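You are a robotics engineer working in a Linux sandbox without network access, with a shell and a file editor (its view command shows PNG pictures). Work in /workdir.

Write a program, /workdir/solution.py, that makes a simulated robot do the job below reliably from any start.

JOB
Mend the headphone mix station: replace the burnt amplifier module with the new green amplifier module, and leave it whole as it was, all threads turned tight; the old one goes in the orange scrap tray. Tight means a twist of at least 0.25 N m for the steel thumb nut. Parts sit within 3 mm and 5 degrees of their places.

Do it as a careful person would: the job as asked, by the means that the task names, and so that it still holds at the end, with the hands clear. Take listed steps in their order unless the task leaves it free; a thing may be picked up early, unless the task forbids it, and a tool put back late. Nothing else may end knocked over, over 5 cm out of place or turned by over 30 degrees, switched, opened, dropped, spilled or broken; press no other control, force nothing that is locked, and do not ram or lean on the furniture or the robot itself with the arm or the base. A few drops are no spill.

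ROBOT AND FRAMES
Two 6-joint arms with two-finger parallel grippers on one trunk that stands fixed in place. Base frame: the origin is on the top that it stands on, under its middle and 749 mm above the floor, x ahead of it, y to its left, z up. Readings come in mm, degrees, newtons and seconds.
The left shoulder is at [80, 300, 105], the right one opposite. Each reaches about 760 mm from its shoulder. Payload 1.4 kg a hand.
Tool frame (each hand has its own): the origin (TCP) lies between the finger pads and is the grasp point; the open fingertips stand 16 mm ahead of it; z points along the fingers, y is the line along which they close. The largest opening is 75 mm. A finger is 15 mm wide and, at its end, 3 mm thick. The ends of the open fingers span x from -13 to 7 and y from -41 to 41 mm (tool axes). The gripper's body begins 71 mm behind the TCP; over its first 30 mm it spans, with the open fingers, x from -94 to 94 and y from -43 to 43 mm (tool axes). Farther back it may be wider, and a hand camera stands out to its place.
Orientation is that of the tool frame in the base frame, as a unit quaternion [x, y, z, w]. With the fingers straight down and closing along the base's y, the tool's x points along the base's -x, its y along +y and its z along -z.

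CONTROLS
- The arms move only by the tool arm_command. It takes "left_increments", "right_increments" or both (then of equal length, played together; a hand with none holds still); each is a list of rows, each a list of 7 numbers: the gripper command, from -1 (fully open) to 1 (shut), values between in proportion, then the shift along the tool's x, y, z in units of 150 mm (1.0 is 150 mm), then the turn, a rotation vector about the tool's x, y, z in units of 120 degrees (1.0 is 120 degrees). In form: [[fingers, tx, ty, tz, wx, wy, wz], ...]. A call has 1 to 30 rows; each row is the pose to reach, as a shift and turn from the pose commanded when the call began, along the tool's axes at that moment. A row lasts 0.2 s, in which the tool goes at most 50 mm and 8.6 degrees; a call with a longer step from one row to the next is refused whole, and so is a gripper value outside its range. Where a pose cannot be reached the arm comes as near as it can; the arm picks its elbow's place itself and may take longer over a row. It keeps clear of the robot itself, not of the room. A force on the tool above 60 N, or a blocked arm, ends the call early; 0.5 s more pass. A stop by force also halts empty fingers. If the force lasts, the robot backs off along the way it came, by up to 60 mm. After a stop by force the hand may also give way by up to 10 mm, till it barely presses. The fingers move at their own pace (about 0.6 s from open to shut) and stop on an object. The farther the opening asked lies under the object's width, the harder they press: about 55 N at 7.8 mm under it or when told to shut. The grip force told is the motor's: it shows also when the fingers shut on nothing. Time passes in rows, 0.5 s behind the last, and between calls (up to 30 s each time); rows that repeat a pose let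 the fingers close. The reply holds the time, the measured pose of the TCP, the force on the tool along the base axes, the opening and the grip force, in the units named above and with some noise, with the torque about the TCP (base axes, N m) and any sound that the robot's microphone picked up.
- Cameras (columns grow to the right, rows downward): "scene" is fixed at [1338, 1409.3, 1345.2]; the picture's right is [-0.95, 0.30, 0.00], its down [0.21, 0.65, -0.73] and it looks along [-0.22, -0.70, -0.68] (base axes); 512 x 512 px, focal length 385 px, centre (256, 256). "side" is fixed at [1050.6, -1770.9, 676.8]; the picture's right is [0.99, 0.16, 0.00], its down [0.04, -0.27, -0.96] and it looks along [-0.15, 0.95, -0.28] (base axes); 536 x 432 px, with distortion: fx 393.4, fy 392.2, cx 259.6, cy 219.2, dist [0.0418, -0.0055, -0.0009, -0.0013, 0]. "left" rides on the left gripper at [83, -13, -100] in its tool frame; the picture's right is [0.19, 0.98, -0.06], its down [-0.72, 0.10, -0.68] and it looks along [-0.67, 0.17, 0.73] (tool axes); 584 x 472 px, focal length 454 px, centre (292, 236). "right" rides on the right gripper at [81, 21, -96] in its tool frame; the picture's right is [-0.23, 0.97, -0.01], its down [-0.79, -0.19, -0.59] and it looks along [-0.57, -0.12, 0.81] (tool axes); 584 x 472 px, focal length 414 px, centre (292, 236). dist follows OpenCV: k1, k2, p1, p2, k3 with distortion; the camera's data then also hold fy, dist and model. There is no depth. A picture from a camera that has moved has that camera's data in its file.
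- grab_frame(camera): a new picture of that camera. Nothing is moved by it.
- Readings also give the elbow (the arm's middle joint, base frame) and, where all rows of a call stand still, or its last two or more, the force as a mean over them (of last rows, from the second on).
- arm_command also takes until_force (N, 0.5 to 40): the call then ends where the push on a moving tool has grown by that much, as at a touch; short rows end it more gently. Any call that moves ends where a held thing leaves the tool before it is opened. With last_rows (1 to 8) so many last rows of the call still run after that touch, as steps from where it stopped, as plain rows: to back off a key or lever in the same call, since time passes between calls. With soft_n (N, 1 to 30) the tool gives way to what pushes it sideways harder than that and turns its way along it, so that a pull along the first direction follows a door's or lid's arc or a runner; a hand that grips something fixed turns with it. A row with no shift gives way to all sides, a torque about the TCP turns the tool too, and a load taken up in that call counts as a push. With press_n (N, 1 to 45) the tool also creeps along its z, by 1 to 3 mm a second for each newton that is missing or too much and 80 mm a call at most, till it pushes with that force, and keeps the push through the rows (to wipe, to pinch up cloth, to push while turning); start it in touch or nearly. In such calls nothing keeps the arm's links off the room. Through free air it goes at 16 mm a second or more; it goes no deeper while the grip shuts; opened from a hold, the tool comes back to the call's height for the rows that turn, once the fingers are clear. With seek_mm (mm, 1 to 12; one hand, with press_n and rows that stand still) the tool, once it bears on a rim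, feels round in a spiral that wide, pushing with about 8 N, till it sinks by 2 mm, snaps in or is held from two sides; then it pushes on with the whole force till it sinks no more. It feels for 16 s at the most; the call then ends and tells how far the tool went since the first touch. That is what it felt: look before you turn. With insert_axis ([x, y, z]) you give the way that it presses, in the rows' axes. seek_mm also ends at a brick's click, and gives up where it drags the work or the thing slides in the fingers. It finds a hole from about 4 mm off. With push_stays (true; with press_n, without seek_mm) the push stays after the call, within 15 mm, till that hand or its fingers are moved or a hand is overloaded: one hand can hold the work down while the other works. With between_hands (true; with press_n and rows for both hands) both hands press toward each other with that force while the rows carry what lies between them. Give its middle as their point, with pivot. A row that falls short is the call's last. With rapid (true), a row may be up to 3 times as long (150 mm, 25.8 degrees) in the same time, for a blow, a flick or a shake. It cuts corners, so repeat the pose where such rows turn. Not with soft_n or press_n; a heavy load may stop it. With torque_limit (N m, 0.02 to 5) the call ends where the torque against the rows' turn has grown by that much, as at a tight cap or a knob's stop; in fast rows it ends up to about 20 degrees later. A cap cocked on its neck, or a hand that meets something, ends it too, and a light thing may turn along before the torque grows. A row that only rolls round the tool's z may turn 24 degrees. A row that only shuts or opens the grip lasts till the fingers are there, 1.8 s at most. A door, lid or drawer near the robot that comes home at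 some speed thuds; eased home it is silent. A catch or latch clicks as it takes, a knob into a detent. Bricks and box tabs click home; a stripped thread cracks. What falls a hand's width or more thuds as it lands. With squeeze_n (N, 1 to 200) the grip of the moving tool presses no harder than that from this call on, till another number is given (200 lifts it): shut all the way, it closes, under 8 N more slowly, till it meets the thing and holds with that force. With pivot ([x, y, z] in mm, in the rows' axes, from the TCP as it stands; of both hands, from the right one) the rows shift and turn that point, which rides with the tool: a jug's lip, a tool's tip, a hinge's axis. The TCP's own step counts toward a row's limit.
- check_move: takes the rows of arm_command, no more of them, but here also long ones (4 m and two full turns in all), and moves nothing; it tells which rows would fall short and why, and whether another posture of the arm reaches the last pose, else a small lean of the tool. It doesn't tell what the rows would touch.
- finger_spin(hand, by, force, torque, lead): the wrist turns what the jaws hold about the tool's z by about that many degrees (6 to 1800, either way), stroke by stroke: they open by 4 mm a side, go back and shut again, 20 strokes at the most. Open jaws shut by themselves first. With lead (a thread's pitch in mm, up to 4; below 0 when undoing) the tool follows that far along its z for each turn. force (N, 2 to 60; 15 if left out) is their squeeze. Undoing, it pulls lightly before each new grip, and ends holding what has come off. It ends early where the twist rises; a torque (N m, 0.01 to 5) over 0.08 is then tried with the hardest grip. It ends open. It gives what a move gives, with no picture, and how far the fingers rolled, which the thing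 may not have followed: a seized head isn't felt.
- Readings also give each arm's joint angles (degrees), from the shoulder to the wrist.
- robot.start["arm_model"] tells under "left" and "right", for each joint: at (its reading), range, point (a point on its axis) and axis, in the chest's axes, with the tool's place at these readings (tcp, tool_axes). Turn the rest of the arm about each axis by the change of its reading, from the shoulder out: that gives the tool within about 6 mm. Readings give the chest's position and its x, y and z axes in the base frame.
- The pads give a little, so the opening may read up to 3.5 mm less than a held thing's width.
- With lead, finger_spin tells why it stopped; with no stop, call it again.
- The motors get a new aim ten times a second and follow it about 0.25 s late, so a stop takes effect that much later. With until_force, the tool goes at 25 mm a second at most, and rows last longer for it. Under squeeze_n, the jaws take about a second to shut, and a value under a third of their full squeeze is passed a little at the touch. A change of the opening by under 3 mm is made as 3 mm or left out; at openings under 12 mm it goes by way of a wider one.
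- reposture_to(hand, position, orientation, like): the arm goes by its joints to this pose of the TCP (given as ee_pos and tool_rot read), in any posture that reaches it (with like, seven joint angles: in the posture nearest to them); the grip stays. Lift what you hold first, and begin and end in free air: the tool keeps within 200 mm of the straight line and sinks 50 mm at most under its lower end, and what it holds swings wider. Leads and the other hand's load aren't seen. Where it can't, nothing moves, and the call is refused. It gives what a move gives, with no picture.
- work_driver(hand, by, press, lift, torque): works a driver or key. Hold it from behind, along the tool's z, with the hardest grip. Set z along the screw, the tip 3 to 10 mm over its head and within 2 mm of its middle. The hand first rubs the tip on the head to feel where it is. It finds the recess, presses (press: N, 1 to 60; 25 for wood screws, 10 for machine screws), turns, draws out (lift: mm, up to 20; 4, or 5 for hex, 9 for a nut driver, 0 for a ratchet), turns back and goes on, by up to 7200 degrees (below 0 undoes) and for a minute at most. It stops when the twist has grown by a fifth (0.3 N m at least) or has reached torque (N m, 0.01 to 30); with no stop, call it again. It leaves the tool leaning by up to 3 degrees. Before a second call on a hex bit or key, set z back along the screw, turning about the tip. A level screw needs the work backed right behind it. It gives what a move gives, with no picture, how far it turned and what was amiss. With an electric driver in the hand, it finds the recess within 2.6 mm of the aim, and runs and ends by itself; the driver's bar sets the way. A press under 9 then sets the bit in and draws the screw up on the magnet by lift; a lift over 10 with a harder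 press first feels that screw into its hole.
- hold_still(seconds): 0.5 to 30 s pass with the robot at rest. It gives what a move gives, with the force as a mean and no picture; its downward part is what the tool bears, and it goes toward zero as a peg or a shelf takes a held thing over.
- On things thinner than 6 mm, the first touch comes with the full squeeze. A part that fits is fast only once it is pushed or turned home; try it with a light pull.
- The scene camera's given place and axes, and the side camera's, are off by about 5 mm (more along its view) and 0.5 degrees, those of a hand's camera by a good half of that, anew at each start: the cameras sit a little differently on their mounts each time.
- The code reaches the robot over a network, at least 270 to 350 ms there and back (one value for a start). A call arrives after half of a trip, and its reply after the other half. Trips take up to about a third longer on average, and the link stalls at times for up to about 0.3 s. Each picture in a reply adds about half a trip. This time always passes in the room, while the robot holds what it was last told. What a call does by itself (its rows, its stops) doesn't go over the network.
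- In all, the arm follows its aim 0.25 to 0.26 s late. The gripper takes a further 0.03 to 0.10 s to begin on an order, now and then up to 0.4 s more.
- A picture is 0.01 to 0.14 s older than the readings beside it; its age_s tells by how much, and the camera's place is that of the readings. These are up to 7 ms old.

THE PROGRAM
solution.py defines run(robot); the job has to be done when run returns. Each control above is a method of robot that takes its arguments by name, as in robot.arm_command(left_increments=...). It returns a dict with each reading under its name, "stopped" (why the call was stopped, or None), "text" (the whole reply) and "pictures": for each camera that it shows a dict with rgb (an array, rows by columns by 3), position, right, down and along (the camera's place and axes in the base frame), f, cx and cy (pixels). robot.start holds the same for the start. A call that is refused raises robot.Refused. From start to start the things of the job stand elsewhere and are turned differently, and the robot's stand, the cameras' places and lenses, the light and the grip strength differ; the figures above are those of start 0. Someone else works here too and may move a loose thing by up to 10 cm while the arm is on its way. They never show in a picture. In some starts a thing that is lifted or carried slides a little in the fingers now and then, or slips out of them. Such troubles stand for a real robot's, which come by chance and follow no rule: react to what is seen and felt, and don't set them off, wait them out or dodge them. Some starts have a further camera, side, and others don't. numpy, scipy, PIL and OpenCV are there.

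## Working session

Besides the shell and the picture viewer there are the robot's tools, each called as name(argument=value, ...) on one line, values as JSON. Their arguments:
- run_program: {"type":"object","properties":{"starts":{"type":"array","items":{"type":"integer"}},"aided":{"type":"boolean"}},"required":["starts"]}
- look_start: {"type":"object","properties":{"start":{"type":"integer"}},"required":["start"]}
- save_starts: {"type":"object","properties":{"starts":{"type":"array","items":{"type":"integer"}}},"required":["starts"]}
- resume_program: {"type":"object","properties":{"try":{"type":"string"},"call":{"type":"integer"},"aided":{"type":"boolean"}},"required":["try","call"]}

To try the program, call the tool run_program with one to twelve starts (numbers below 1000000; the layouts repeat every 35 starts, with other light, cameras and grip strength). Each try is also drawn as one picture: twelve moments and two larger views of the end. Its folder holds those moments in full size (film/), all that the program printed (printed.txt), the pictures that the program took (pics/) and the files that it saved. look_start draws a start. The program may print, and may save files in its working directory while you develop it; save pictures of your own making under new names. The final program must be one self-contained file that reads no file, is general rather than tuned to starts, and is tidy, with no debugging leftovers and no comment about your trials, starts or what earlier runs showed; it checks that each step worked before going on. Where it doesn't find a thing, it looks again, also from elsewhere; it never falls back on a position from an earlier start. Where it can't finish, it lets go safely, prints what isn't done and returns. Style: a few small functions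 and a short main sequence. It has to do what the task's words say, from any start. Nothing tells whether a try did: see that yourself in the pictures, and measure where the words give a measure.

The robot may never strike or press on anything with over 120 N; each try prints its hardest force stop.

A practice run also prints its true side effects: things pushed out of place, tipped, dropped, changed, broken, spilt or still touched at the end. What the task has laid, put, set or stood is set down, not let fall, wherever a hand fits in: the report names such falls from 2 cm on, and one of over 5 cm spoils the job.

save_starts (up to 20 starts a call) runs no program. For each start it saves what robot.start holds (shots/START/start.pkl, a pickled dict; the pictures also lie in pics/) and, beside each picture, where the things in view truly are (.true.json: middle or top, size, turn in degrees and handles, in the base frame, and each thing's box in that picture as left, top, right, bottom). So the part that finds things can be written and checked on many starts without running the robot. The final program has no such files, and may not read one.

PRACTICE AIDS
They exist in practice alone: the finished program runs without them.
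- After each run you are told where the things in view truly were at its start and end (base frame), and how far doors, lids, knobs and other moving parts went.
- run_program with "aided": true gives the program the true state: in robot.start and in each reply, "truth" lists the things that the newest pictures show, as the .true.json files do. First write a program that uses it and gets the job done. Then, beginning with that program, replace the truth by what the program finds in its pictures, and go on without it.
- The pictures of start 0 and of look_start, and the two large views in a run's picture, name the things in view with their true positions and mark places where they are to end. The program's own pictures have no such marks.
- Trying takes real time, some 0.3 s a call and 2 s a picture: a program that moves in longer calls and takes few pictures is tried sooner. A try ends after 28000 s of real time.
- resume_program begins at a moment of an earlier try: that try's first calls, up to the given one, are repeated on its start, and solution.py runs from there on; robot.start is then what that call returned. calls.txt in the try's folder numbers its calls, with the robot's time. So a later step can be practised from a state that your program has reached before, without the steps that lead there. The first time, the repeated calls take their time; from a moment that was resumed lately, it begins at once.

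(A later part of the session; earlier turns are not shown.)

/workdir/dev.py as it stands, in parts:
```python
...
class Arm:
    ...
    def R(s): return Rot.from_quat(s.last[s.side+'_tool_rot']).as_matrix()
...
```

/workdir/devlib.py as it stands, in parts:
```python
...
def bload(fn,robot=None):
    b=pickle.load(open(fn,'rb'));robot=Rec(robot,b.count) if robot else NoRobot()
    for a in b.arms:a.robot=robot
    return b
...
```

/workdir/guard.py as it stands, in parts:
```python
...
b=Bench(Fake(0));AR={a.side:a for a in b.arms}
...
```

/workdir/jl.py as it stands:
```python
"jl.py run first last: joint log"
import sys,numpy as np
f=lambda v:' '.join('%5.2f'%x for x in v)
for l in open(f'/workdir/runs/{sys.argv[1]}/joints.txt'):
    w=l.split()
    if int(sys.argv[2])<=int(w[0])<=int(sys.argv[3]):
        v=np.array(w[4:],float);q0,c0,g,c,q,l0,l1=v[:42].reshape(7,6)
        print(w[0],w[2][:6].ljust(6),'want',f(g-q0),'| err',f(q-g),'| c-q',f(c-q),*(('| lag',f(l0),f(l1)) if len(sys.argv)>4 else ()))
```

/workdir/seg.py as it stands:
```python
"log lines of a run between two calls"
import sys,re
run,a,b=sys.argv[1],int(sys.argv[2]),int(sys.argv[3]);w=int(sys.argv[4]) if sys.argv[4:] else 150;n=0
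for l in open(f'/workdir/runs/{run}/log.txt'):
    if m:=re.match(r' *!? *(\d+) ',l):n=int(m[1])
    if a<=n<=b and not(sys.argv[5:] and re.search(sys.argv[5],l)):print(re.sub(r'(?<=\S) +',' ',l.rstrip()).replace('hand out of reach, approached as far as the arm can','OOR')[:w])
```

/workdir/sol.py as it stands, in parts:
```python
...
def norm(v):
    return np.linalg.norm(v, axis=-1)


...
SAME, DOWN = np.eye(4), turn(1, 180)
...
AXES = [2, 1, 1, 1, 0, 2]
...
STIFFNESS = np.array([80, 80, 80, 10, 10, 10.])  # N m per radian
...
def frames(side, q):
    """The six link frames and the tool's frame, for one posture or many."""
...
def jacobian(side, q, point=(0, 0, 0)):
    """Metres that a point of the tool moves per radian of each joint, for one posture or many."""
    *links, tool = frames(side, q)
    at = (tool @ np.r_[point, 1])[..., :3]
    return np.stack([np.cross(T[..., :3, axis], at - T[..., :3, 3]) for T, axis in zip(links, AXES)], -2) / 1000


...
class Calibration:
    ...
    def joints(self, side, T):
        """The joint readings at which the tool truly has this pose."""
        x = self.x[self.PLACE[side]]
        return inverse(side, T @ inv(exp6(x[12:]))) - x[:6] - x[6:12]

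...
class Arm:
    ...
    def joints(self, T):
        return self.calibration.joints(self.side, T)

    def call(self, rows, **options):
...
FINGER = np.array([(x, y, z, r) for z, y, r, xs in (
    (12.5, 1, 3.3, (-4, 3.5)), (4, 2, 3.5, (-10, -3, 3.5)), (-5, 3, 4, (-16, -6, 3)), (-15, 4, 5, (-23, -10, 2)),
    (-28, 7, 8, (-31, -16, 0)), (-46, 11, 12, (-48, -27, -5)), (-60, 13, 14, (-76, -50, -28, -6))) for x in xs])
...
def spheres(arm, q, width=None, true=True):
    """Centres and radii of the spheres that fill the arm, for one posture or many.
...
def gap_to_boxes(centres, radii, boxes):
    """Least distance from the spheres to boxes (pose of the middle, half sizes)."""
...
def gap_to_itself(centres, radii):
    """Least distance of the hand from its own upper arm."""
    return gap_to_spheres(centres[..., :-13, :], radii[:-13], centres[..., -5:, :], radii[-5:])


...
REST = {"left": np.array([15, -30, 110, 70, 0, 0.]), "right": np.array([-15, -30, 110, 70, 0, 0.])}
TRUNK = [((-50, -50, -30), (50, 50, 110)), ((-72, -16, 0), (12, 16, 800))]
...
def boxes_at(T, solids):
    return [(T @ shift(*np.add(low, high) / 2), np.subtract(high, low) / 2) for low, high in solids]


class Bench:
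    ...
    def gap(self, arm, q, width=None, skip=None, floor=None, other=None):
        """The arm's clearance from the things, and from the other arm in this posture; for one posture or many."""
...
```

```bash
cd /workdir && cat > gd.py <<'EOF'
"gd.py run ck call...: model gaps at the moment of a guard stop"
from devlib import *
run=sys.argv[1];b=bload(f'runs/{run}/ck{sys.argv[2]}.pkl');AR={a.side:a for a in b.arms}
names=['f']*(2*len(FINGER))+['slide']*9+['motor']*3+['brk']*3+['cam']+['wr%d'%k for k in range(3)]+['fore%d'%k for k in range(5)]+['up%d'%k for k in range(5)]
for n in map(int,sys.argv[3:]):
    Q={};C={}
    for l in open(f'runs/{run}/joints.txt'):
        w=l.split()
        if int(w[0])>n:break
        v=np.array(w[4:],float)[:42].reshape(7,6);Q[w[1]]=v[4];C[w[1]]=v[3];goal=v[2];side=w[1]
    print(n,side,Q,'goal',goal)
    A=AR[side];B=A.other
    for tag,q in(('now',Q[side]),('goal',goal)):
      for true in(False,True):
        c,r=spheres(A,q,30,true);o,ro=spheres(B,C[B.side],30,true);D=norm(c[:,None]-o)-r[:,None]-ro;i,j=np.unravel_index(D.argmin(),D.shape)
        g=[gap_to_boxes(c[k:k+1],r[k],boxes_at(SAME,TRUNK)) for k in range(len(r))]
        print('  ',tag,true,'%.1f'%D.min(),names[i],c[i].round(),names[j],o[j].round(),'trunk %.1f'%min(g),names[np.argmin(g)],c[np.argmin(g)].round(),'self %.1f'%gap_to_itself(c,r))
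EOF
python gd.py 045_start26 13 755; python gd.py 045_start3 13 714 735 906 924 940; cat guardfit.py | head -40; ls runs/018_start0
```

```text
755 left {'left': array([-92.83,  36.92,  51.53,  78.31, -27.99,  27.59]), 'right': array([-15.69, -30.27, 109.92,  70.19,  -0.61,  -0.8 ])} goal [-86.59  46.97  55.77  73.67   0.34  34.97]
   now False 4.0 wr1 [  35. -199.  345.] fore3 [   5. -285.  378.] trunk -6.9 fore2 [ 45.  -2. 375.] self 132.7
   now True 12.5 wr1 [  49. -197.  340.] fore3 [   4. -285.  377.] trunk 1.1 fore3 [ 55.  57. 352.] self 125.2
   goal False 4.0 wr0 [  92. -236.  210.] up2 [  35. -293.  182.] trunk 6.9 fore3 [ 77.  16. 305.] self 155.9
   goal True 16.7 wr0 [ 106. -231.  205.] up2 [  35. -293.  182.] trunk 14.6 fore3 [ 85.  17. 304.] self 146.1
714 left {'left': array([-42.78,   7.32,  95.37,  22.37,  32.48, -21.4 ]), 'right': array([  65.02,   -3.06,  122.82,   59.58,    0.09, -109.3 ])} goal [-37.94  25.25 100.71  20.59  46.69  -7.01]
   now False -2.9 cam [232.  27. 222.] wr0 [191. -14. 215.] trunk 183.2 up4 [ 73. 288.  85.] self 215.0
   now True -15.8 cam [228.  14. 227.] wr0 [205. -22. 213.] trunk 182.2 fore3 [150. 213. 387.] self 223.3
   goal False 37.2 f [333. -48. 127.] cam [288. -97. 161.] trunk 185.1 up3 [ 88. 279. 137.] self 200.3
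   goal True 19.2 f [329. -62. 136.] cam [ 298. -104.  160.] trunk 184.3 up3 [ 87. 278. 137.] self 208.4
735 right {'left': array([-43.11,   7.22,  95.22,  22.31,  32.2 , -21.5 ]), 'right': array([  64.99,   -4.49,  118.49,   65.58,    0.  , -109.3 ])} goal [  64.99   -4.49  118.49   65.58    0.   -109.3 ]
   now False -3.5 wr0 [193. -14. 240.] cam [231.  26. 223.] trunk 78.3 f [136. -43. 143.] self 130.0
   now True -19.1 wr0 [207. -23. 238.] cam [227.  12. 229.] trunk 86.9 f [146. -51. 142.] self 126.3
   goal False -3.5 wr0 [193. -14. 240.] cam [231.  26. 223.] trunk 78.3 f [136. -43. 143.] self 130.0
   goal True -19.1 wr0 [207. -23. 238.] cam [227.  12. 229.] trunk 86.9 f [146. -51. 142.] self 126.3
906 right {'left': array([ 17.05, -29.54, 109.4 ,  69.14,  -0.44,   0.61]), 'right': array([ 87.7 ,  42.63,  67.27,  69.05,  -2.3 , -91.51])} goal [ 87.5   43.15  68.78  67.09  -2.51 -91.76]
   now False 6.9 wr0 [ 81. 218. 189.] up2 [ 37. 294. 184.] trunk 2.2 fore3 [ 71. -28. 310.] self 220.8
   now True 24.7 wr0 [106. 215. 189.] up2 [ 37. 294. 184.] trunk 15.7 fore3 [ 84. -30. 310.] self 220.2
   goal False 7.3 wr0 [ 83. 218. 179.] up2 [ 37. 294. 184.] trunk 2.8 fore3 [ 72. -26. 306.] self 221.9
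   goal True 22.9 wr0 [108. 215. 178.] up3 [ 63. 301. 136.] trunk 16.5 fore3 [ 85. -28. 306.] self 221.4
924 right {'left': array([ 17.13, -29.2 , 109.79,  68.99,   1.38,   0.41]), 'right': array([ 87.05,  42.79,  66.18,  69.99,  -4.28, -92.7 ])} goal [ 87.05  43.29  68.46  67.39  -3.94 -92.13]
   now False 9.8 wr0 [ 87. 218. 193.] up2 [ 37. 294. 184.] trunk 5.2 fore3 [ 74. -28. 311.] self 220.5
   now True 28.8 wr0 [112. 215. 192.] up2 [ 37. 294. 184.] trunk 18.7 fore3 [ 87. -30. 311.] self 220.0
   goal False 9.5 wr0 [ 87. 218. 179.] up2 [ 37. 294. 184.] trunk 4.9 fore3 [ 74. -26. 306.] self 221.8
   goal True 24.8 wr0 [112. 215. 178.] up3 [ 63. 301. 136.] trunk 18.6 fore3 [ 88. -28. 306.] self 221.3
940 right {'left': array([ 16.9 , -29.36, 109.73,  67.98,   1.2 ,   0.8 ]), 'right': array([ 86.46,  43.19,  65.64,  70.25,  -5.72, -91.99])} goal [ 86.43  43.34  68.02  67.61  -5.18 -91.55]
   now False 12.4 wr0 [ 92. 219. 192.] up2 [ 37. 294. 184.] trunk 7.8 fore3 [ 77. -27. 310.] self 220.7
   now True 32.5 wr0 [118. 216. 192.] up2 [ 37. 295. 184.] trunk 21.5 fore3 [ 90. -29. 310.] self 220.1
   goal False 12.6 wr0 [ 92. 219. 181.] up2 [ 37. 294. 184.] trunk 7.8 fore3 [ 77. -26. 306.] self 221.9
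   goal True 28.2 wr0 [118. 215. 180.] up3 [ 63. 301. 136.] trunk 21.5 fore3 [ 91. -28. 306.] self 221.4
from guard import *
import sys
# samples
QA=[];QB=[];SA=[];SB=[];Y=[]
for A,qa,B,qs,k,why in S:
    if 'other' in why or (why=='free' and not np.allclose(qa,(0,-10,100,80,0,0))):
        if k<28: QA.append(qa);QB.append((qs[k]+qs[k-1])/2);SA.append(A);SB.append(B);Y.append(0)
        for j in range(k-1,-1,-7)[(k<28):][:2]: QA.append(qa);QB.append(qs[j]);SA.append(A);SB.append(B);Y.append(1)
Y=np.array(Y)
FA=np.array([frames(s,q) for s,q in zip(SA,QA)]);FB=np.array([frames(s,q) for s,q in zip(SB,QB)])
def fit(P,link,its=1500,lr=1.,train=None):
    P=P.astype(float).copy();m=0*P;v=0*P;n=np.arange(len(Y))
    RA,tA,RB,tB=FA[:,link][...,:3,:3],FA[:,link][...,:3,3],FB[:,link][...,:3,:3],FB[:,link][...,:3,3]
    for it in range(its):
        a=np.einsum('nkij,kj->nki',RA,P[:,:3])+tA;c=np.einsum('nkij,kj->nki',RB,P[:,:3])+tB
        V=a[:,:,None]-c[:,None];N=norm(V);D=N-P[:,None,3]-P[None,:,3]
        d=D.min((1,2));tau=max(4*(1-it/its*1.3),.3)
        W=np.exp(-(D-d[:,None,None])/tau);W/=W.sum((1,2),keepdims=True)
        e=np.where(Y==0,d,np.minimum(d-1,0));g=np.clip(e,-3,3)*(1 if train is None else train)
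        W*=g[:,None,None];U=V/N[...,None]*W[...,None]
        G=np.c_[np.einsum('nkij,nki->kj',RA,U.sum(2))-np.einsum('nkij,nki->kj',RB,U.sum(1)),-W.sum((0,1))-W.sum((0,2))]
        m=.9*m+.1*G;v=.99*v+.01*G*G;P-=lr*(1-it/its+.02)*m/(np.sqrt(v)+1)
    return P,d
if __name__=='__main__':
    init=[(2,(-60,0,z,40)) for z in (120,180,240)]+[(3,(-55,0,74,40)),(3,(-10,0,74,40)),(3,(-20,0,30,40))]+[(6,(-44,0,z,36)) for z in (-110,-160)]+[(6,(x,y,-84,20)) for x in (-75,-10) for y in (-25,25)]+[(6,(75,0,-105,20)),(6,(-30,0,-45,15)),(6,(-10,0,-10,10))]
    link=np.array([l for l,_ in init]);P=np.array([p for _,p in init])
    P,d=fit(P,link,700)
    print(np.c_[link,P].round());print(np.percentile(d[Y==0],[0,1,5,25,50,75,95,99,100]),np.percentile(d[Y==1],[0,1,5]))
calls.txt
film.png
guard.pkl
printed.txt
solution.py
```

```bash
cd /workdir && python jl.py 045_start3 703 715; awk '$1>=712 && $1<=717 {print $1,$2,$3,$4}' runs/045_start3/joints.txt; python seg.py 045_start3 690 712 170 'stroke'; cat > /tmp/t.py <<'EOF'
import sys;sys.path.insert(0,'/workdir')
from devlib import *
b=bload('/workdir/runs/045_start3/ck13.pkl');L,R=b.arms
R.q=np.array([65.02,-3.06,122.82,59.58,0.09,-109.3]);goal=np.array([-37.94,25.25,100.71,20.59,46.69,-7.01]);L.width=0;R.width=25
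print(L.q)
q=np.linspace(REST['left'],goal,21)
print(b.gap(L,q,other=R.q))
EOF
python /tmp/t.py
```

```text
703 travel want -13.38  0.13 -5.47  1.19 -12.32 -5.19 | err  8.60 -1.16  2.58 -1.27  8.60  2.80 | c-q -24.75  1.61 -11.67  6.53 -28.62 -9.74
705 travel want 17.46 -2.87  2.68  0.28 -0.17 -210.62 | err -0.36  0.02 -0.12 -0.16 -0.23 -0.38 | c-q  0.80 -0.25  1.06  0.54 -0.17 -0.43
707 straig want  0.63  0.38  1.44 -1.62  0.17  0.80 | err -0.16  0.10 -0.36  0.21  0.04 -0.39 | c-q  0.85 -0.38  1.35 -0.85  0.37  0.30
708 straig want  0.12  0.82  3.44 -4.18 -0.03  0.37 | err  0.19 -0.23  0.01  0.13  0.02  0.22 | c-q  0.56 -0.12  1.12 -0.86  0.05 -0.09
710 nudge/ want -0.16  0.26  0.00 -0.23  0.00  0.00 | err  0.06 -0.01  0.02 -0.10 -0.01 -0.00 | c-q  0.35 -0.28  0.62 -0.66  0.08 -0.20
714 travel want -61.43 56.40 -11.86 -48.11 38.18 -9.61 | err -4.84 -17.94 -5.33  1.78 -14.20 -14.38 | c-q  0.00  0.00  0.00  0.00  0.00  0.00
715 travel want  4.84 17.94  5.33 -1.78 14.20 14.38 | err -4.83 -17.96 -5.33  1.79 -14.20 -14.38 | c-q  0.00  0.00  0.00  0.00  0.00  0.00
714 left travel/follow 20
715 left travel/follow 9
716 left travel/follow 9
717 left travel/follow 9
 691 sight right 0.95/150 [ 1.16 0.08 0.07 -0.11 0.06 0.29] moved [0.06 0.09 0.01]
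 695 sight right 0.96/150 [ 1.37 0.65 -0.18 -0.07 -0.03 0.18] moved [0.07 0.13 0.01]
 698 t1515 > let_go right
 701 t1519 > tighten right thumb nut
  701 plan_hold right thumb nut = right (0.0 0.0 20.5 y0.0 t180.0) (50.1 -54.5 11.5 y89.9 t121.2) 58.96 cpu9
  701 t1519 > take right right thumb nut (0.0 0.0 20.5 y0.0 t180.0)
   706 sight right 0.96/166 [ 1.61 0.62 -0.3 -0.11 -0.02 -0.16] moved [ 0.21 0.07 -0.04]
   709 sight right 0.94/148 [ 0.21 -0.61 0.43 -0.36 0.22 -0.07] moved [ 0.08 0.02 -0.02]
   712 check_hand right = M0.97/37 (224.8 -87.0 38.1 y116.2 t0.3) [ 0.69 0.83 19.79 -0.14 0.06 58.77] w24.8
[-42.06  12.6   83.22  52.21  39.09 -87.9 ]
[ 58.59  66.61  74.86  83.26  91.74 100.23 108.69 117.07 125.34 133.48 141.44 134.44 126.98 119.25 109.27  98.81  92.53  74.53  55.54  40.23  17.61]
```

```bash
cd /workdir && sed -i "s/print(w\[0\],w\[2\]\[:6\]/print(w[0],w[1][0],w[2][:6]/; s/%5.2f/%5.1f/" jl.py && python jl.py 045_start3 500 770 1 | grep ' l ' | awk '!(($1>715&&$1<736))' | cut -c1-180; python seg.py 045_start3 606 626 170 'sight'
```

```text
500 l let_go want   0.0   0.1  -0.1   0.1   0.1   0.0 | err   0.0   0.0   0.0   0.0   0.0   0.0 | c-q  -0.0  -0.0   0.2  -0.3  -0.1   0.0 | lag   0.0   0.1   0.1  -0.2  -0.0   0.0 
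502 l straig want   0.0  -0.4  -8.0   8.4   0.0   0.0 | err   0.0   0.6   0.3  -0.4   0.0   0.1 | c-q  -0.0  -1.1  -0.6   0.6  -0.1  -0.1 | lag   0.0   0.1   0.1  -0.2  -0.0   0.0 
504 l travel want  78.8 -71.5  49.1  11.4   3.0   0.1 | err   0.2  -0.5   0.3  -0.9  -1.1  -0.3 | c-q  -0.0  -0.1   0.1   1.2   0.5   0.0 | lag   0.0   0.1   0.0  -0.1  -0.0   0.0 
518 l travel want -39.8  64.7 -41.8  -1.5  45.0 -49.8 | err   0.0  -0.2   0.4   0.2   0.3   0.4 | c-q  -0.3   1.1  -0.9  -0.3   0.7  -0.4 | lag  -0.1   0.3  -0.1   0.3   0.6   0.2 
519 l post_w want  -0.0   0.1  -0.1  -0.0  -0.0  -0.0 | err   0.0   0.0   0.0   0.0   0.0   0.0 | c-q  -0.1   0.3  -0.2   0.3   0.4   0.0 | lag  -0.1   0.4  -0.3   0.2   0.4   0.0 
542 l travel want  39.7 -64.3  41.2   2.2 -44.2  49.7 | err  -0.4   0.5  -0.8   0.3   0.3  -0.4 | c-q   0.4  -0.7   0.9   0.4  -0.4   0.7 | lag  -0.1   0.4  -0.3   0.2   0.4   0.0 
614 l travel want -64.3  57.4 -26.1  -5.9  12.7 -82.9 | err  -0.1   0.1   0.1   0.4  -0.1   0.3 | c-q  -0.0   0.7  -0.5  -0.7   0.8  -0.4 | lag   0.1   0.2   0.1   0.1   0.2   0.2 
616 l straig want   0.2   1.6   5.9  -7.8   0.3  -0.1 | err   0.3  -0.1  -0.4   0.4   0.9  -0.1 | c-q  -0.0   0.8   0.9  -0.9  -0.2  -0.2 | lag   0.1   0.1   0.0  -0.1   0.3   0.1 
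617 l g/push want  -0.0   0.6   0.6  -0.1  -1.2   0.2 | err   0.0   0.0   0.0   0.0   0.0   0.0 | c-q   0.2   7.3   4.8   2.5 -11.9   1.0 | lag   0.1   0.1   0.0  -0.1   0.3   0.1 
619 l g/push want   2.1  -7.4  -1.0  -3.9  10.0  -1.7 | err   0.0   0.0   0.0   0.0   0.0   0.0 | c-q  -1.9   7.5   0.9   4.5 -11.6   1.8 | lag   0.1   0.1   0.0  -0.1   0.3   0.1 
620 l straig want   0.0  -0.3  -6.8   7.2   0.0   0.0 | err   5.1  -8.9   2.1  -7.6  13.1  -3.2 | c-q  -4.9   8.4  -2.5   8.0 -12.8   3.3 | lag   0.1   0.1   0.0  -0.1   0.3   0.1 
626 l travel want  57.1 -42.6  26.8  17.8 -39.1  87.9 | err  15.3   6.5   9.9  -1.5  21.5   7.1 | c-q -15.0  -2.9 -10.2   5.5 -21.7  -6.7 | lag   0.1   3.7  -0.8   2.9   0.3   0.1 
637 l travel want -15.3  -6.5  -9.9   1.5 -21.4  -7.2 | err  13.4  -0.1   5.5  -1.2  12.3   5.1 | c-q -22.4  -0.1 -11.8   6.0 -26.5  -9.3 | lag  -8.9   0.1  -6.3   3.7 -12.4  -4.2 
703 l travel want -13.4   0.1  -5.5   1.2 -12.3  -5.2 | err   8.6  -1.2   2.6  -1.3   8.6   2.8 | c-q -24.7   1.6 -11.7   6.5 -28.6  -9.7 | lag -15.0   0.2  -8.7   4.2 -17.8  -6.4 
714 l travel want -61.4  56.4 -11.9 -48.1  38.2  -9.6 | err  -4.8 -17.9  -5.3   1.8 -14.2 -14.4 | c-q   0.0   0.0   0.0   0.0   0.0   0.0 | lag -18.0   0.6  -9.6   4.6 -21.0  -7.4 
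715 l travel want   4.8  17.9   5.3  -1.8  14.2  14.4 | err  -4.8 -18.0  -5.3   1.8 -14.2 -14.4 | c-q   0.0   0.0   0.0   0.0   0.0   0.0 | lag -18.0   0.6  -9.6   4.6 -21.0  -7.4 
738 l travel want  -2.2  28.1 -30.3  39.7   1.8 -58.1 | err -20.2   2.0 -14.1   6.8 -19.6  -8.4 | c-q   0.5  -1.0   4.0  -1.0   0.9   0.3 | lag -18.0   0.6  -9.6   4.6 -21.0  -7.4 
741 l travel want  80.9 -67.4  59.5   3.2 -13.0  88.7 | err   0.9  -2.7   4.6  -0.6  -4.6  -1.6 | c-q   2.7   0.9   0.3  -0.4   0.4   3.2 | lag   2.0  -1.4   4.4  -2.2  -2.0   0.9 
752 l travel want -52.4  51.2   2.2 -69.4  50.5 -20.9 | err  -1.3   0.0   0.7  -3.2   1.8  -0.1 | c-q   1.0   0.5   0.9   0.2   1.2   1.2 | lag   1.3   0.3   1.4  -1.9   1.1   1.9 
754 l nudge/ want   1.0   0.0   1.3   0.7  -2.2  -0.7 | err   1.8   0.0   0.2  -0.4  -2.0  -0.3 | c-q   1.7   0.3   1.0   1.2   0.3   1.5 | lag   2.1   0.3   1.0   0.0   0.0   1.9 
755 l nudge/ want  -1.8   0.0  -0.2   0.4   1.9   0.0 | err  -1.0  -0.0   0.2  -0.1   1.1   0.4 | c-q   1.0   0.3   0.5   1.1   1.3   1.7 | lag   1.3   0.3   0.9   0.1   0.9   2.1 
756 l nudge/ want   0.9   0.0  -0.2   0.0  -1.1   0.0 | err   1.4   0.1   0.2  -0.5  -0.9  -0.2 | c-q   1.5   0.2   0.4   0.7  -0.0   1.9 | lag   1.7   0.3   0.9   0.1   0.5   1.7 
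757 l nudge/ want  -1.4   0.0  -0.2   0.7   0.9   0.0 | err  -0.8  -0.1   0.2  -0.2   0.9   0.3 | c-q   1.0   0.4   0.2   1.4   1.2   1.6 | lag   1.3   0.3   0.8   0.6   0.8   1.9 
758 l nudge/ want   0.8   0.0  -0.2   0.0  -0.9   0.0 | err   0.8   0.1  -0.1  -0.2  -1.1  -0.1 | c-q   1.7   0.2   0.3   0.8   0.3   1.8 | lag   1.5   0.3   0.7   0.6   0.5   1.7 
759 l straig want  -0.8   4.3   3.0  -6.9   1.0  -0.1 | err  -0.8  -0.6   0.1  -0.6   0.3  -0.4 | c-q   1.2   1.2   0.8   0.8   1.6   1.6 | lag   1.3   0.3   0.7   0.8   0.8   1.7 
760 l g/push want  -0.1   0.4   0.5   1.7  -1.7   0.5 | err   0.0   0.0   0.0   0.0   0.0   0.0 | c-q   1.3   7.6   6.1  16.0 -13.4   6.5 | lag   1.3   0.3   0.7   0.8   0.8   1.7 
762 l g/push want   2.6  -5.7   0.3 -30.2  10.2 -16.3 | err   0.0   0.0   0.0   0.0   0.0   0.0 | c-q  -1.3   6.0   0.2  32.0 -10.2  18.7 | lag   1.3   0.3   0.7   0.8   0.8   1.7 
763 l straig want   0.0  -3.8  -3.6   7.3   0.0   0.0 | err   5.5   3.3   1.5 -52.9   2.0 -31.6 | c-q   0.0   0.0   0.0   0.0   0.0   0.0 | lag   1.3   0.3   0.7   0.8   0.8   1.7 
764 l straig want   0.0  -2.5  -2.6   5.1   0.0   0.0 | err   1.5   0.0   0.9  -0.3   1.5   0.9 | c-q  -0.2   0.1  -0.5   1.7  -0.7   0.8 | lag   1.3   0.3   0.7   0.8   0.8   1.7 
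770 l travel want  43.1 -43.7  -8.5 152.3 -60.1  71.3 | err   2.4  -0.2   0.6  -0.6   0.4   3.1 | c-q  -2.3   0.3  -1.0   2.2  -2.9  -2.2 | lag  -0.8   0.3  -0.1   1.0  -1.4   0.5 
   612 check_hand right = M1.00/37 (300.9 -241.3 37.7 y116.1 t0.3) [ -0.05 -0.27 20.57 -0.03 -0.07 -40.95] w24.5
  617 push left 26 [-49.2 29.19 88.87 57.38 14.1 -82.9 ] 0 0 15.80 = F[-4.3 2.1 26.1] w0.0 (76.0 -1.0 6.8 y-82.6 t16.6)
   ! 618 ['stopped in row 20 (right hand): the torque grew by the amount asked; the commanded pose is now the measured one']
  618 stroke right left thumb nut -41.49 -105.00 3 = F[1.4 0. 0.7] w24.5 seat[ -0.43 3.24 0.2 0.47 0.01 -46.71] j6 0.00
  619 push left 0 [-49.2 29.19 88.87 57.38 14.1 -82.9 ] 0 0 15.80 = F[ 0.3 -1. -2.5] w0.0 (49.2 8.3 99.2 y-83.0 t34.8)
  620 t1343 > let_go right
  624 seat_error right left thumb nut = [-0. -0.96]
== 13 screw the right thumb nut tight
624 t1347 > screw_on right thumb nut
 624 t1347 > start_thread right thumb nut
  624 t1347 > fetch right thumb nut
   624 t1347 > pick_up right thumb nut
    624 plan_pick right thumb nut = right (0.0 0.0 20.5 y0.0 t180.0)
    624 t1347 > take right right thumb nut (0.0 0.0 20.5 y0.0 t180.0)
```

```bash
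cd /workdir && cat > desync.py <<'EOF'
"believed command offsets against the force readings"
from devlib import *
import glob
def J6(side,q):
    *links,tool=frames(side,q)
    return np.c_[jacobian(side,q),[T[:3,a] for T,a in zip(links,AXES)]]
for d in sorted(glob.glob(f'runs/{sys.argv[1]}*')):
    R=[];bad=[]
    for l in open(d+'/joints.txt'):
        w=l.split();v=np.array(w[4:],float);q0,c0,g,c,q,l0,l1=v[:42].reshape(7,6);F=v[42:45]
        P_=-np.linalg.solve(J6(w[1],q),STIFFNESS*np.radians(c-q))[:3];R.append(norm(P_-F))
        if R[-1]>7:bad.append(f'{w[0]}{w[1][0]} {w[2][:8]} {P_.round()}{F.round()}')
    print(d,np.percentile(R,[50,90,97]),len(bad),*bad[:9],sep=' | ')
EOF
python desync.py 045; python desync.py 039_start5; python seg.py 045_start2 644 672 190; python jl.py 045_start2 636 662 1 | grep ' l ' | cut -c1-180
```

```text
runs/045_start2 | [ 4.11 11.21 19.66] | 133 | 6l travel/f [ -4.  12. -10.][-1.  7. -4.] | 32l travel/f [ 6. -6.  9.][1. 1. 4.] | 35r travel/f [ 5. -1.  6.][-1. -1. -1.] | 36l travel/f [-8.  6. -9.][-1.  1. -1.] | 41r travel/f [5. 5. 6.][1. 2. 1.] | 44l travel/f [-8. 13. -9.][-4.  6. -3.] | 48l travel/f [2. 8. 5.][ 2. -1.  2.] | 89r straight [-2. -8. -7.][ 0. -0. -3.] | 93r straight [8. 8. 4.][3. 3. 1.]
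runs/045_start26 | [ 5.07 10.44 20.33] | 125 | 4r travel/f [6. 4. 7.][ 2.  1. -0.] | 6r travel/f [ 3. -5.  6.][1. 2. 3.] | 37r travel/f [-4. -5.  4.][ 1. -0.  0.] | 49l travel/f [-16.   9.  -6.][-6.  2. -2.] | 51l travel/f [-16.   8.  -5.][-5.  3. -2.] | 62r travel/f [-16. -23.  -5.][-5. -7. -1.] | 81l straight [ 9. -3.  7.][0. 1. 4.] | 109l travel/f [ 1. 10. -1.][0. 3. 0.] | 118r g/push [ 2.  6. -5.][0. 1. 0.]
runs/045_start3 | [ 3.85  9.69 20.84] | 121 | 6r travel/f [ 1.  9. -1.][1. 1. 2.] | 17l travel/f [-12.  16. -16.][-2.  4. -4.] | 23r travel/f [12.  4. -1.][3. 0. 1.] | 26l travel/f [ -9.   9. -13.][-0.  2. -1.] | 36l travel/f [-10.   7.  -5.][-4.  2. -2.] | 42l travel/f [-17.  22. -11.][-5.  6. -1.] | 72l travel/f [-3.  7. -0.][-1. -1.  2.] | 74l nudge/fo [-3.  9. -0.][-0. -1.  2.] | 84r straight [-10.  -3.  -5.][-4. -0. -2.]
runs/045_start9 | [ 3.61  7.42 14.97] | 48 | 9r travel/f [-1. -1. -1.][-3. -5. -6.] | 14l travel/f [-4.  7. -4.][-2. -2. -2.] | 23r travel/f [10.  2.  7.][1. 0. 1.] | 25r travel/f [-6. -8. -7.][-1. -2. -2.] | 30l travel/f [-6.  5. -4.][-0.  0. -3.] | 32l travel/f [-11.  13.  -9.][-2.  3. -1.] | 38l travel/f [-12.  11.  -3.][-3.  4. -1.] | 55l travel/f [-0.  5. -1.][ 0. -2.  2.] | 88l g/push [-3.  2. -1.][ 3. -2.  2.]
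   644 sight right 0.88/309 [-1.28 -1.98 -0.25 0.01 -0.24 0.23] moved [-0.36 0.02 0.02]
  644 seat_error right left thumb nut = [-1.13 3.57]
== 13 screw the right thumb nut tight
644 t1351 > screw_on right thumb nut
 644 t1351 > start_thread right thumb nut
  644 t1351 > fetch right thumb nut
   644 t1351 > pick_up right thumb nut
    644 plan_pick right thumb nut = left (0.0 0.0 20.5 y0.0 t180.0)
    644 t1351 > take left right thumb nut (0.0 0.0 20.5 y0.0 t180.0)
     648 locate right thumb nut = True (304.3 119.0 -4.6 y50.3 t0.1)
     656 locate right thumb nut = True (303.4 122.6 -9.8 y50.2 t0.5)
   ! 660 ['stopped in row 3 (left hand): the force on the tool passed its limit at 64 N (the readings are from after the stop); the commanded pose is now the measured one']
     660 x take: the left arm was stopped: stopped in row 3 (left hand): the force on the tool passed its limit at 64 N (the readings are from after the stop); the commanded pose is now the 
    660 x pick_up: the left arm was stopped: stopped in row 3 (left hand): the force on the tool passed its limit at 64 N (the readings are from after the stop); the commanded pose is now th
   660 x fetch: the left arm was stopped: stopped in row 3 (left hand): the force on the tool passed its limit at 64 N (the readings are from after the stop); the commanded pose is now the m
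  660 x start_thread: the left arm was stopped: stopped in row 3 (left hand): the force on the tool passed its limit at 64 N (the readings are from after the stop); the commanded pose is now
 660 x screw_on: the left arm was stopped: stopped in row 3 (left hand): the force on the tool passed its limit at 64 N (the readings are from after the stop); the commanded pose is now the 
660 t1379 > recover
 665 t1386 > find_station
  667 sight left 0.95/72 [ 0.96 2.08 -0.16 0.65 -0.09 -0.18] moved [ 0.16 0.1 -0.02]
667 t1389 > screw_on right thumb nut
 667 t1389 > start_thread right thumb nut
  667 t1389 > fetch right thumb nut
   667 t1389 > pick_up right thumb nut
    667 plan_pick right thumb nut = left (0.0 0.0 20.5 y0.0 t180.0)
    667 t1389 > take left right thumb nut (0.0 0.0 20.5 y0.0 t180.0)
     670 locate right thumb nut = False (303.4 122.6 -9.8 y50.2 t0.5)
     670 x take: the right thumb nut is not where it was
    670 x pick_up: the right thumb nut is not where it was
   670 x fetch: the right thumb nut is not where it was
  670 x start_thread: the right thumb nut is not where it was
 670 x screw_on: the right thumb nut is not where it was
670 t1394 > recover
639 l g/push want   0.9  -4.3  -3.6   0.5   7.7  -0.7 | err   0.0   0.0   0.0   0.0   0.0   0.0 | c-q  -1.0   4.1   3.7  -0.9  -8.5   0.8 | lag  -0.1  -0.1   0.1  -0.2   0.3   0.1 
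640 l straig want   0.0  -0.7  -6.5   7.2   0.0   0.0 | err   3.2  -4.1  -3.7   0.5   9.1  -0.3 | c-q  -3.2   3.5   3.4  -0.3  -8.8   0.4 | lag  -0.1  -0.1   0.1  -0.2   0.3   0.1 
647 l travel want  -0.5  15.0   7.9  -3.8 -25.0  49.2 | err   0.5  -3.9  -3.5   1.3   9.5  -0.0 | c-q  -0.9   5.3   4.9  -1.3  -8.9   0.6 | lag  -0.1   1.3   1.3  -0.3   0.3   0.1 
649 l straig want  -0.2   5.2   3.9  -2.8  -9.3   0.5 | err  -0.3  -2.1  -1.6   1.1   5.2  -0.1 | c-q  -0.3   5.4   4.8  -2.3 -10.1   0.6 | lag  -0.3   3.0   2.8  -0.9  -4.8   0.1 
650 l nudge/ want   0.3   2.1   1.6  -1.1  -5.2   0.0 | err  -0.0  -1.9  -1.6   1.1   4.5  -0.1 | c-q   0.1   6.0   5.5  -2.7 -12.2   0.2 | lag  -0.2   3.7   3.4  -1.3  -7.0   0.1 
651 l nudge/ want   0.0   1.9   1.6  -1.1  -4.5   0.0 | err  -0.2  -2.0  -1.5   1.0   4.4  -0.0 | c-q   0.0   6.7   7.0  -3.7 -13.9   0.1 | lag  -0.2   4.3   3.8  -1.6  -8.4   0.1 
652 l nudge/ want   0.2   2.0   1.5  -1.0  -4.4   0.0 | err  -0.5  -2.0  -1.5   0.9   3.8  -0.3 | c-q   0.7   8.7   8.5  -4.6 -17.7   0.4 | lag  -0.0   4.8   4.5  -2.1  -9.5   0.1 
653 l nudge/ want   0.5   2.0   1.5  -0.9  -3.8   0.0 | err  -0.5  -1.6  -1.0   0.8   3.8  -0.0 | c-q   0.9  10.3   9.4  -5.4 -16.7   0.5 | lag   0.2   5.7   5.4  -2.6 -11.2   0.5 
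654 l nudge/ want   0.5   1.6   1.0  -0.8  -3.8   0.0 | err  -0.2  -2.1  -1.2   0.5   3.7  -0.1 | c-q   1.1   9.5   8.2  -5.9 -20.5   0.6 | lag   0.4   6.7   6.2  -3.1 -12.1   0.5 
655 l straig want   0.2   3.1   3.0  -3.3  -3.7   0.6 | err  -0.5  -2.8  -2.4   3.0   3.7  -0.6 | c-q   1.3  10.8   9.9  -7.4 -19.4   1.4 | lag   0.5   7.8   7.1  -3.7 -13.7   0.5 
657 l nudge/ want   0.8   3.4   3.8  -4.7  -3.9   1.1 | err  -0.8  -3.9  -3.3   4.0   3.6  -1.0 | c-q   1.8  12.7  11.4  -9.2 -23.0   2.4 | lag   0.6   8.5   7.6  -4.4 -14.5   0.7 
658 l nudge/ want   0.8   3.9   3.3  -4.0  -3.6   1.0 | err  -0.5  -4.0  -2.9   3.7   3.9  -0.9 | c-q   2.3  13.8  12.0  -9.9 -22.2   3.2 | lag   0.8   9.7   8.4  -5.3 -16.0   1.0 
659 l nudge/ want   0.5   4.0   2.9  -3.7  -3.9   0.9 | err  -0.7  -4.1  -2.8   3.5   4.0  -0.5 | c-q   2.2  14.8  12.7 -10.7 -23.6   3.7 | lag   1.0  10.7   9.1  -6.2 -18.8   1.5 
660 l nudge/ want   0.7   4.1   2.8  -3.5  -4.0   0.5 | err  -0.3  -5.0  -3.3   5.7   6.9  -0.8 | c-q   0.0   0.0   0.0   0.0   0.0   0.0 | lag   1.5  11.8   9.7  -7.1 -19.7   1.9 
661 l recove want   0.6   5.6   3.8  -4.4 -10.4   1.2 | err   0.0   0.0   0.0   0.0   0.0   0.0 | c-q   0.9   6.2   5.9  -2.7  -9.3   0.7 | lag   1.5  11.8   9.7  -7.1 -19.7   1.9 Traceback (most recent call last):
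  File "/workdir/desync.py", line 9, in <module>
    for l in open(d+'/joints.txt'):
             ~~~~^^^^^^^^^^^^^^^^^
FileNotFoundError: [Errno 2] No such file or directory: 'runs/039_start5/joints.txt'
```

```bash
cd /workdir && python seg.py 045_start9 442 600 150 'sight|x (pick|fetch|push)|> (fetch|push_home|find_st)' | head -60; python seg.py 045_start9 55 70 150 sight
```

```text
 442 locate burnt module = True (167.0 -490.0 10.0 y152.3 t0.7)
== 10 plug in the new module
  442 t996 > pick_up new module
   442 t996 > find new module
    444 locate new module = False (257.8 -214.0 10.7 y92.0 t78.5)
    446 locate new module = False (257.8 -214.0 10.7 y92.0 t78.5)
    449 locate new module = False (257.8 -214.0 10.7 y92.0 t78.5)
    451 locate new module = False (257.8 -214.0 10.7 y92.0 t78.5)
    454 locate new module = True (271.9 -108.5 29.2 y3.3 t96.2)
    457 locate new module = False (271.9 -108.5 29.2 y3.3 t96.2)
    460 locate new module = True (259.6 -110.5 32.9 y6.6 t96.0)
    460 x plan_pick: no hand can take the new module
460 t1055 > recover
  465 t1066 > pick_up new module
   465 t1066 > find new module
    468 locate new module = False (259.6 -110.5 32.9 y6.6 t96.0)
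    471 locate new module = False (259.6 -110.5 32.9 y6.6 t96.0)
    474 locate new module = False (259.6 -110.5 32.9 y6.6 t96.0)
    476 locate new module = False (259.6 -110.5 32.9 y6.6 t96.0)
    479 locate new module = True (232.7 -113.2 -2.2 y99.1 t99.8)
    481 locate new module = False (232.7 -113.2 -2.2 y99.1 t99.8)
    485 locate new module = False (232.7 -113.2 -2.2 y99.1 t99.8)
    487 locate new module = False (232.7 -113.2 -2.2 y99.1 t99.8)
    489 locate new module = True (353.6 -244.6 58.3 y-69.9 t93.2)
    493 locate new module = True (282.1 -126.9 -32.4 y-94.5 t46.1)
    493 x plan_pick: no hand can take the new module
493 t1161 > recover
  500 t1182 > pick_up new module
   500 t1182 > find new module
    504 locate new module = False (282.1 -126.9 -32.4 y-94.5 t46.1)
    507 locate new module = False (282.1 -126.9 -32.4 y-94.5 t46.1)
    509 locate new module = False (282.1 -126.9 -32.4 y-94.5 t46.1)
    511 locate new module = True (277.8 -231.4 20.0 y104.5 t88.5)
    514 locate new module = False (277.8 -231.4 20.0 y104.5 t88.5)
    516 locate new module = False (277.8 -231.4 20.0 y104.5 t88.5)
    519 locate new module = False (277.8 -231.4 20.0 y104.5 t88.5)
    521 locate new module = False (277.8 -231.4 20.0 y104.5 t88.5)
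    523 locate new module = False (277.8 -231.4 20.0 y104.5 t88.5)
    525 locate new module = False (277.8 -231.4 20.0 y104.5 t88.5)
    527 locate new module = False (277.8 -231.4 20.0 y104.5 t88.5)
    532 locate new module = True (239.5 -341.6 5.3 y110.9 t40.8)
    534 locate new module = True (247.5 -317.5 -5.1 y99.8 t87.2)
    534 x plan_pick: no hand can take the new module
534 t1291 > recover
  539 t1299 > pick_up new module
   539 t1299 > find new module
    541 locate new module = False (247.5 -317.5 -5.1 y99.8 t87.2)
    543 locate new module = True (244.1 -318.2 -0.4 y102.3 t94.1)
    543 x plan_pick: no hand can take the new module
543 t1310 > recover
  548 t1319 > pick_up new module
   548 t1319 > find new module
    550 locate new module = True (274.2 -330.6 29.7 y-158.3 t94.4)
    550 x plan_pick: no hand can take the new module
550 t1324 > recover
  555 t1332 > pick_up new module
   555 t1332 > find new module
    557 locate new module = False (274.2 -330.6 29.7 y-158.3 t94.4)
    559 locate new module = False (274.2 -330.6 29.7 y-158.3 t94.4)
    561 locate new module = True (337.9 -281.0 27.7 y-31.8 t96.2)
  56 locate new module = False (259.4 -238.4 25.2 y-147.7 t99.7)
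  60 locate new module = False (259.4 -238.4 25.2 y-147.7 t99.7)
  62 locate new module = False (259.4 -238.4 25.2 y-147.7 t99.7)
  64 locate new module = False (259.4 -238.4 25.2 y-147.7 t99.7)
  66 locate new module = True (255.1 -211.7 14.0 y102.7 t82.6)
  68 locate new module = False (255.1 -211.7 14.0 y102.7 t82.6)
  70 locate new module = True (257.8 -214.0 10.7 y92.0 t78.5)
 70 plan_spot right faceplate (0.0 26.0 19.0 y0.0 t180.0) = (205.4 48.5 -1.3 y-39.2 t0.0) 330.00
70 plan_lift = right (0.0 26.0 19.0 y0.0 t180.0) (205.4 48.5 -1.3 y-39.2 t0.0)
== 1 take off the red knob
70 t213 > pull_off red knob
 70 plan_hold red knob = right (-0.6 -1.0 22.0 y-120.0 t174.0) (-96.5 11.2 12.8 y-72.9 t124.6) 40.35 cpu3
 70 t213 > take right red knob (-0.6 -1.0 22.0 y-120.0 t174.0)
```

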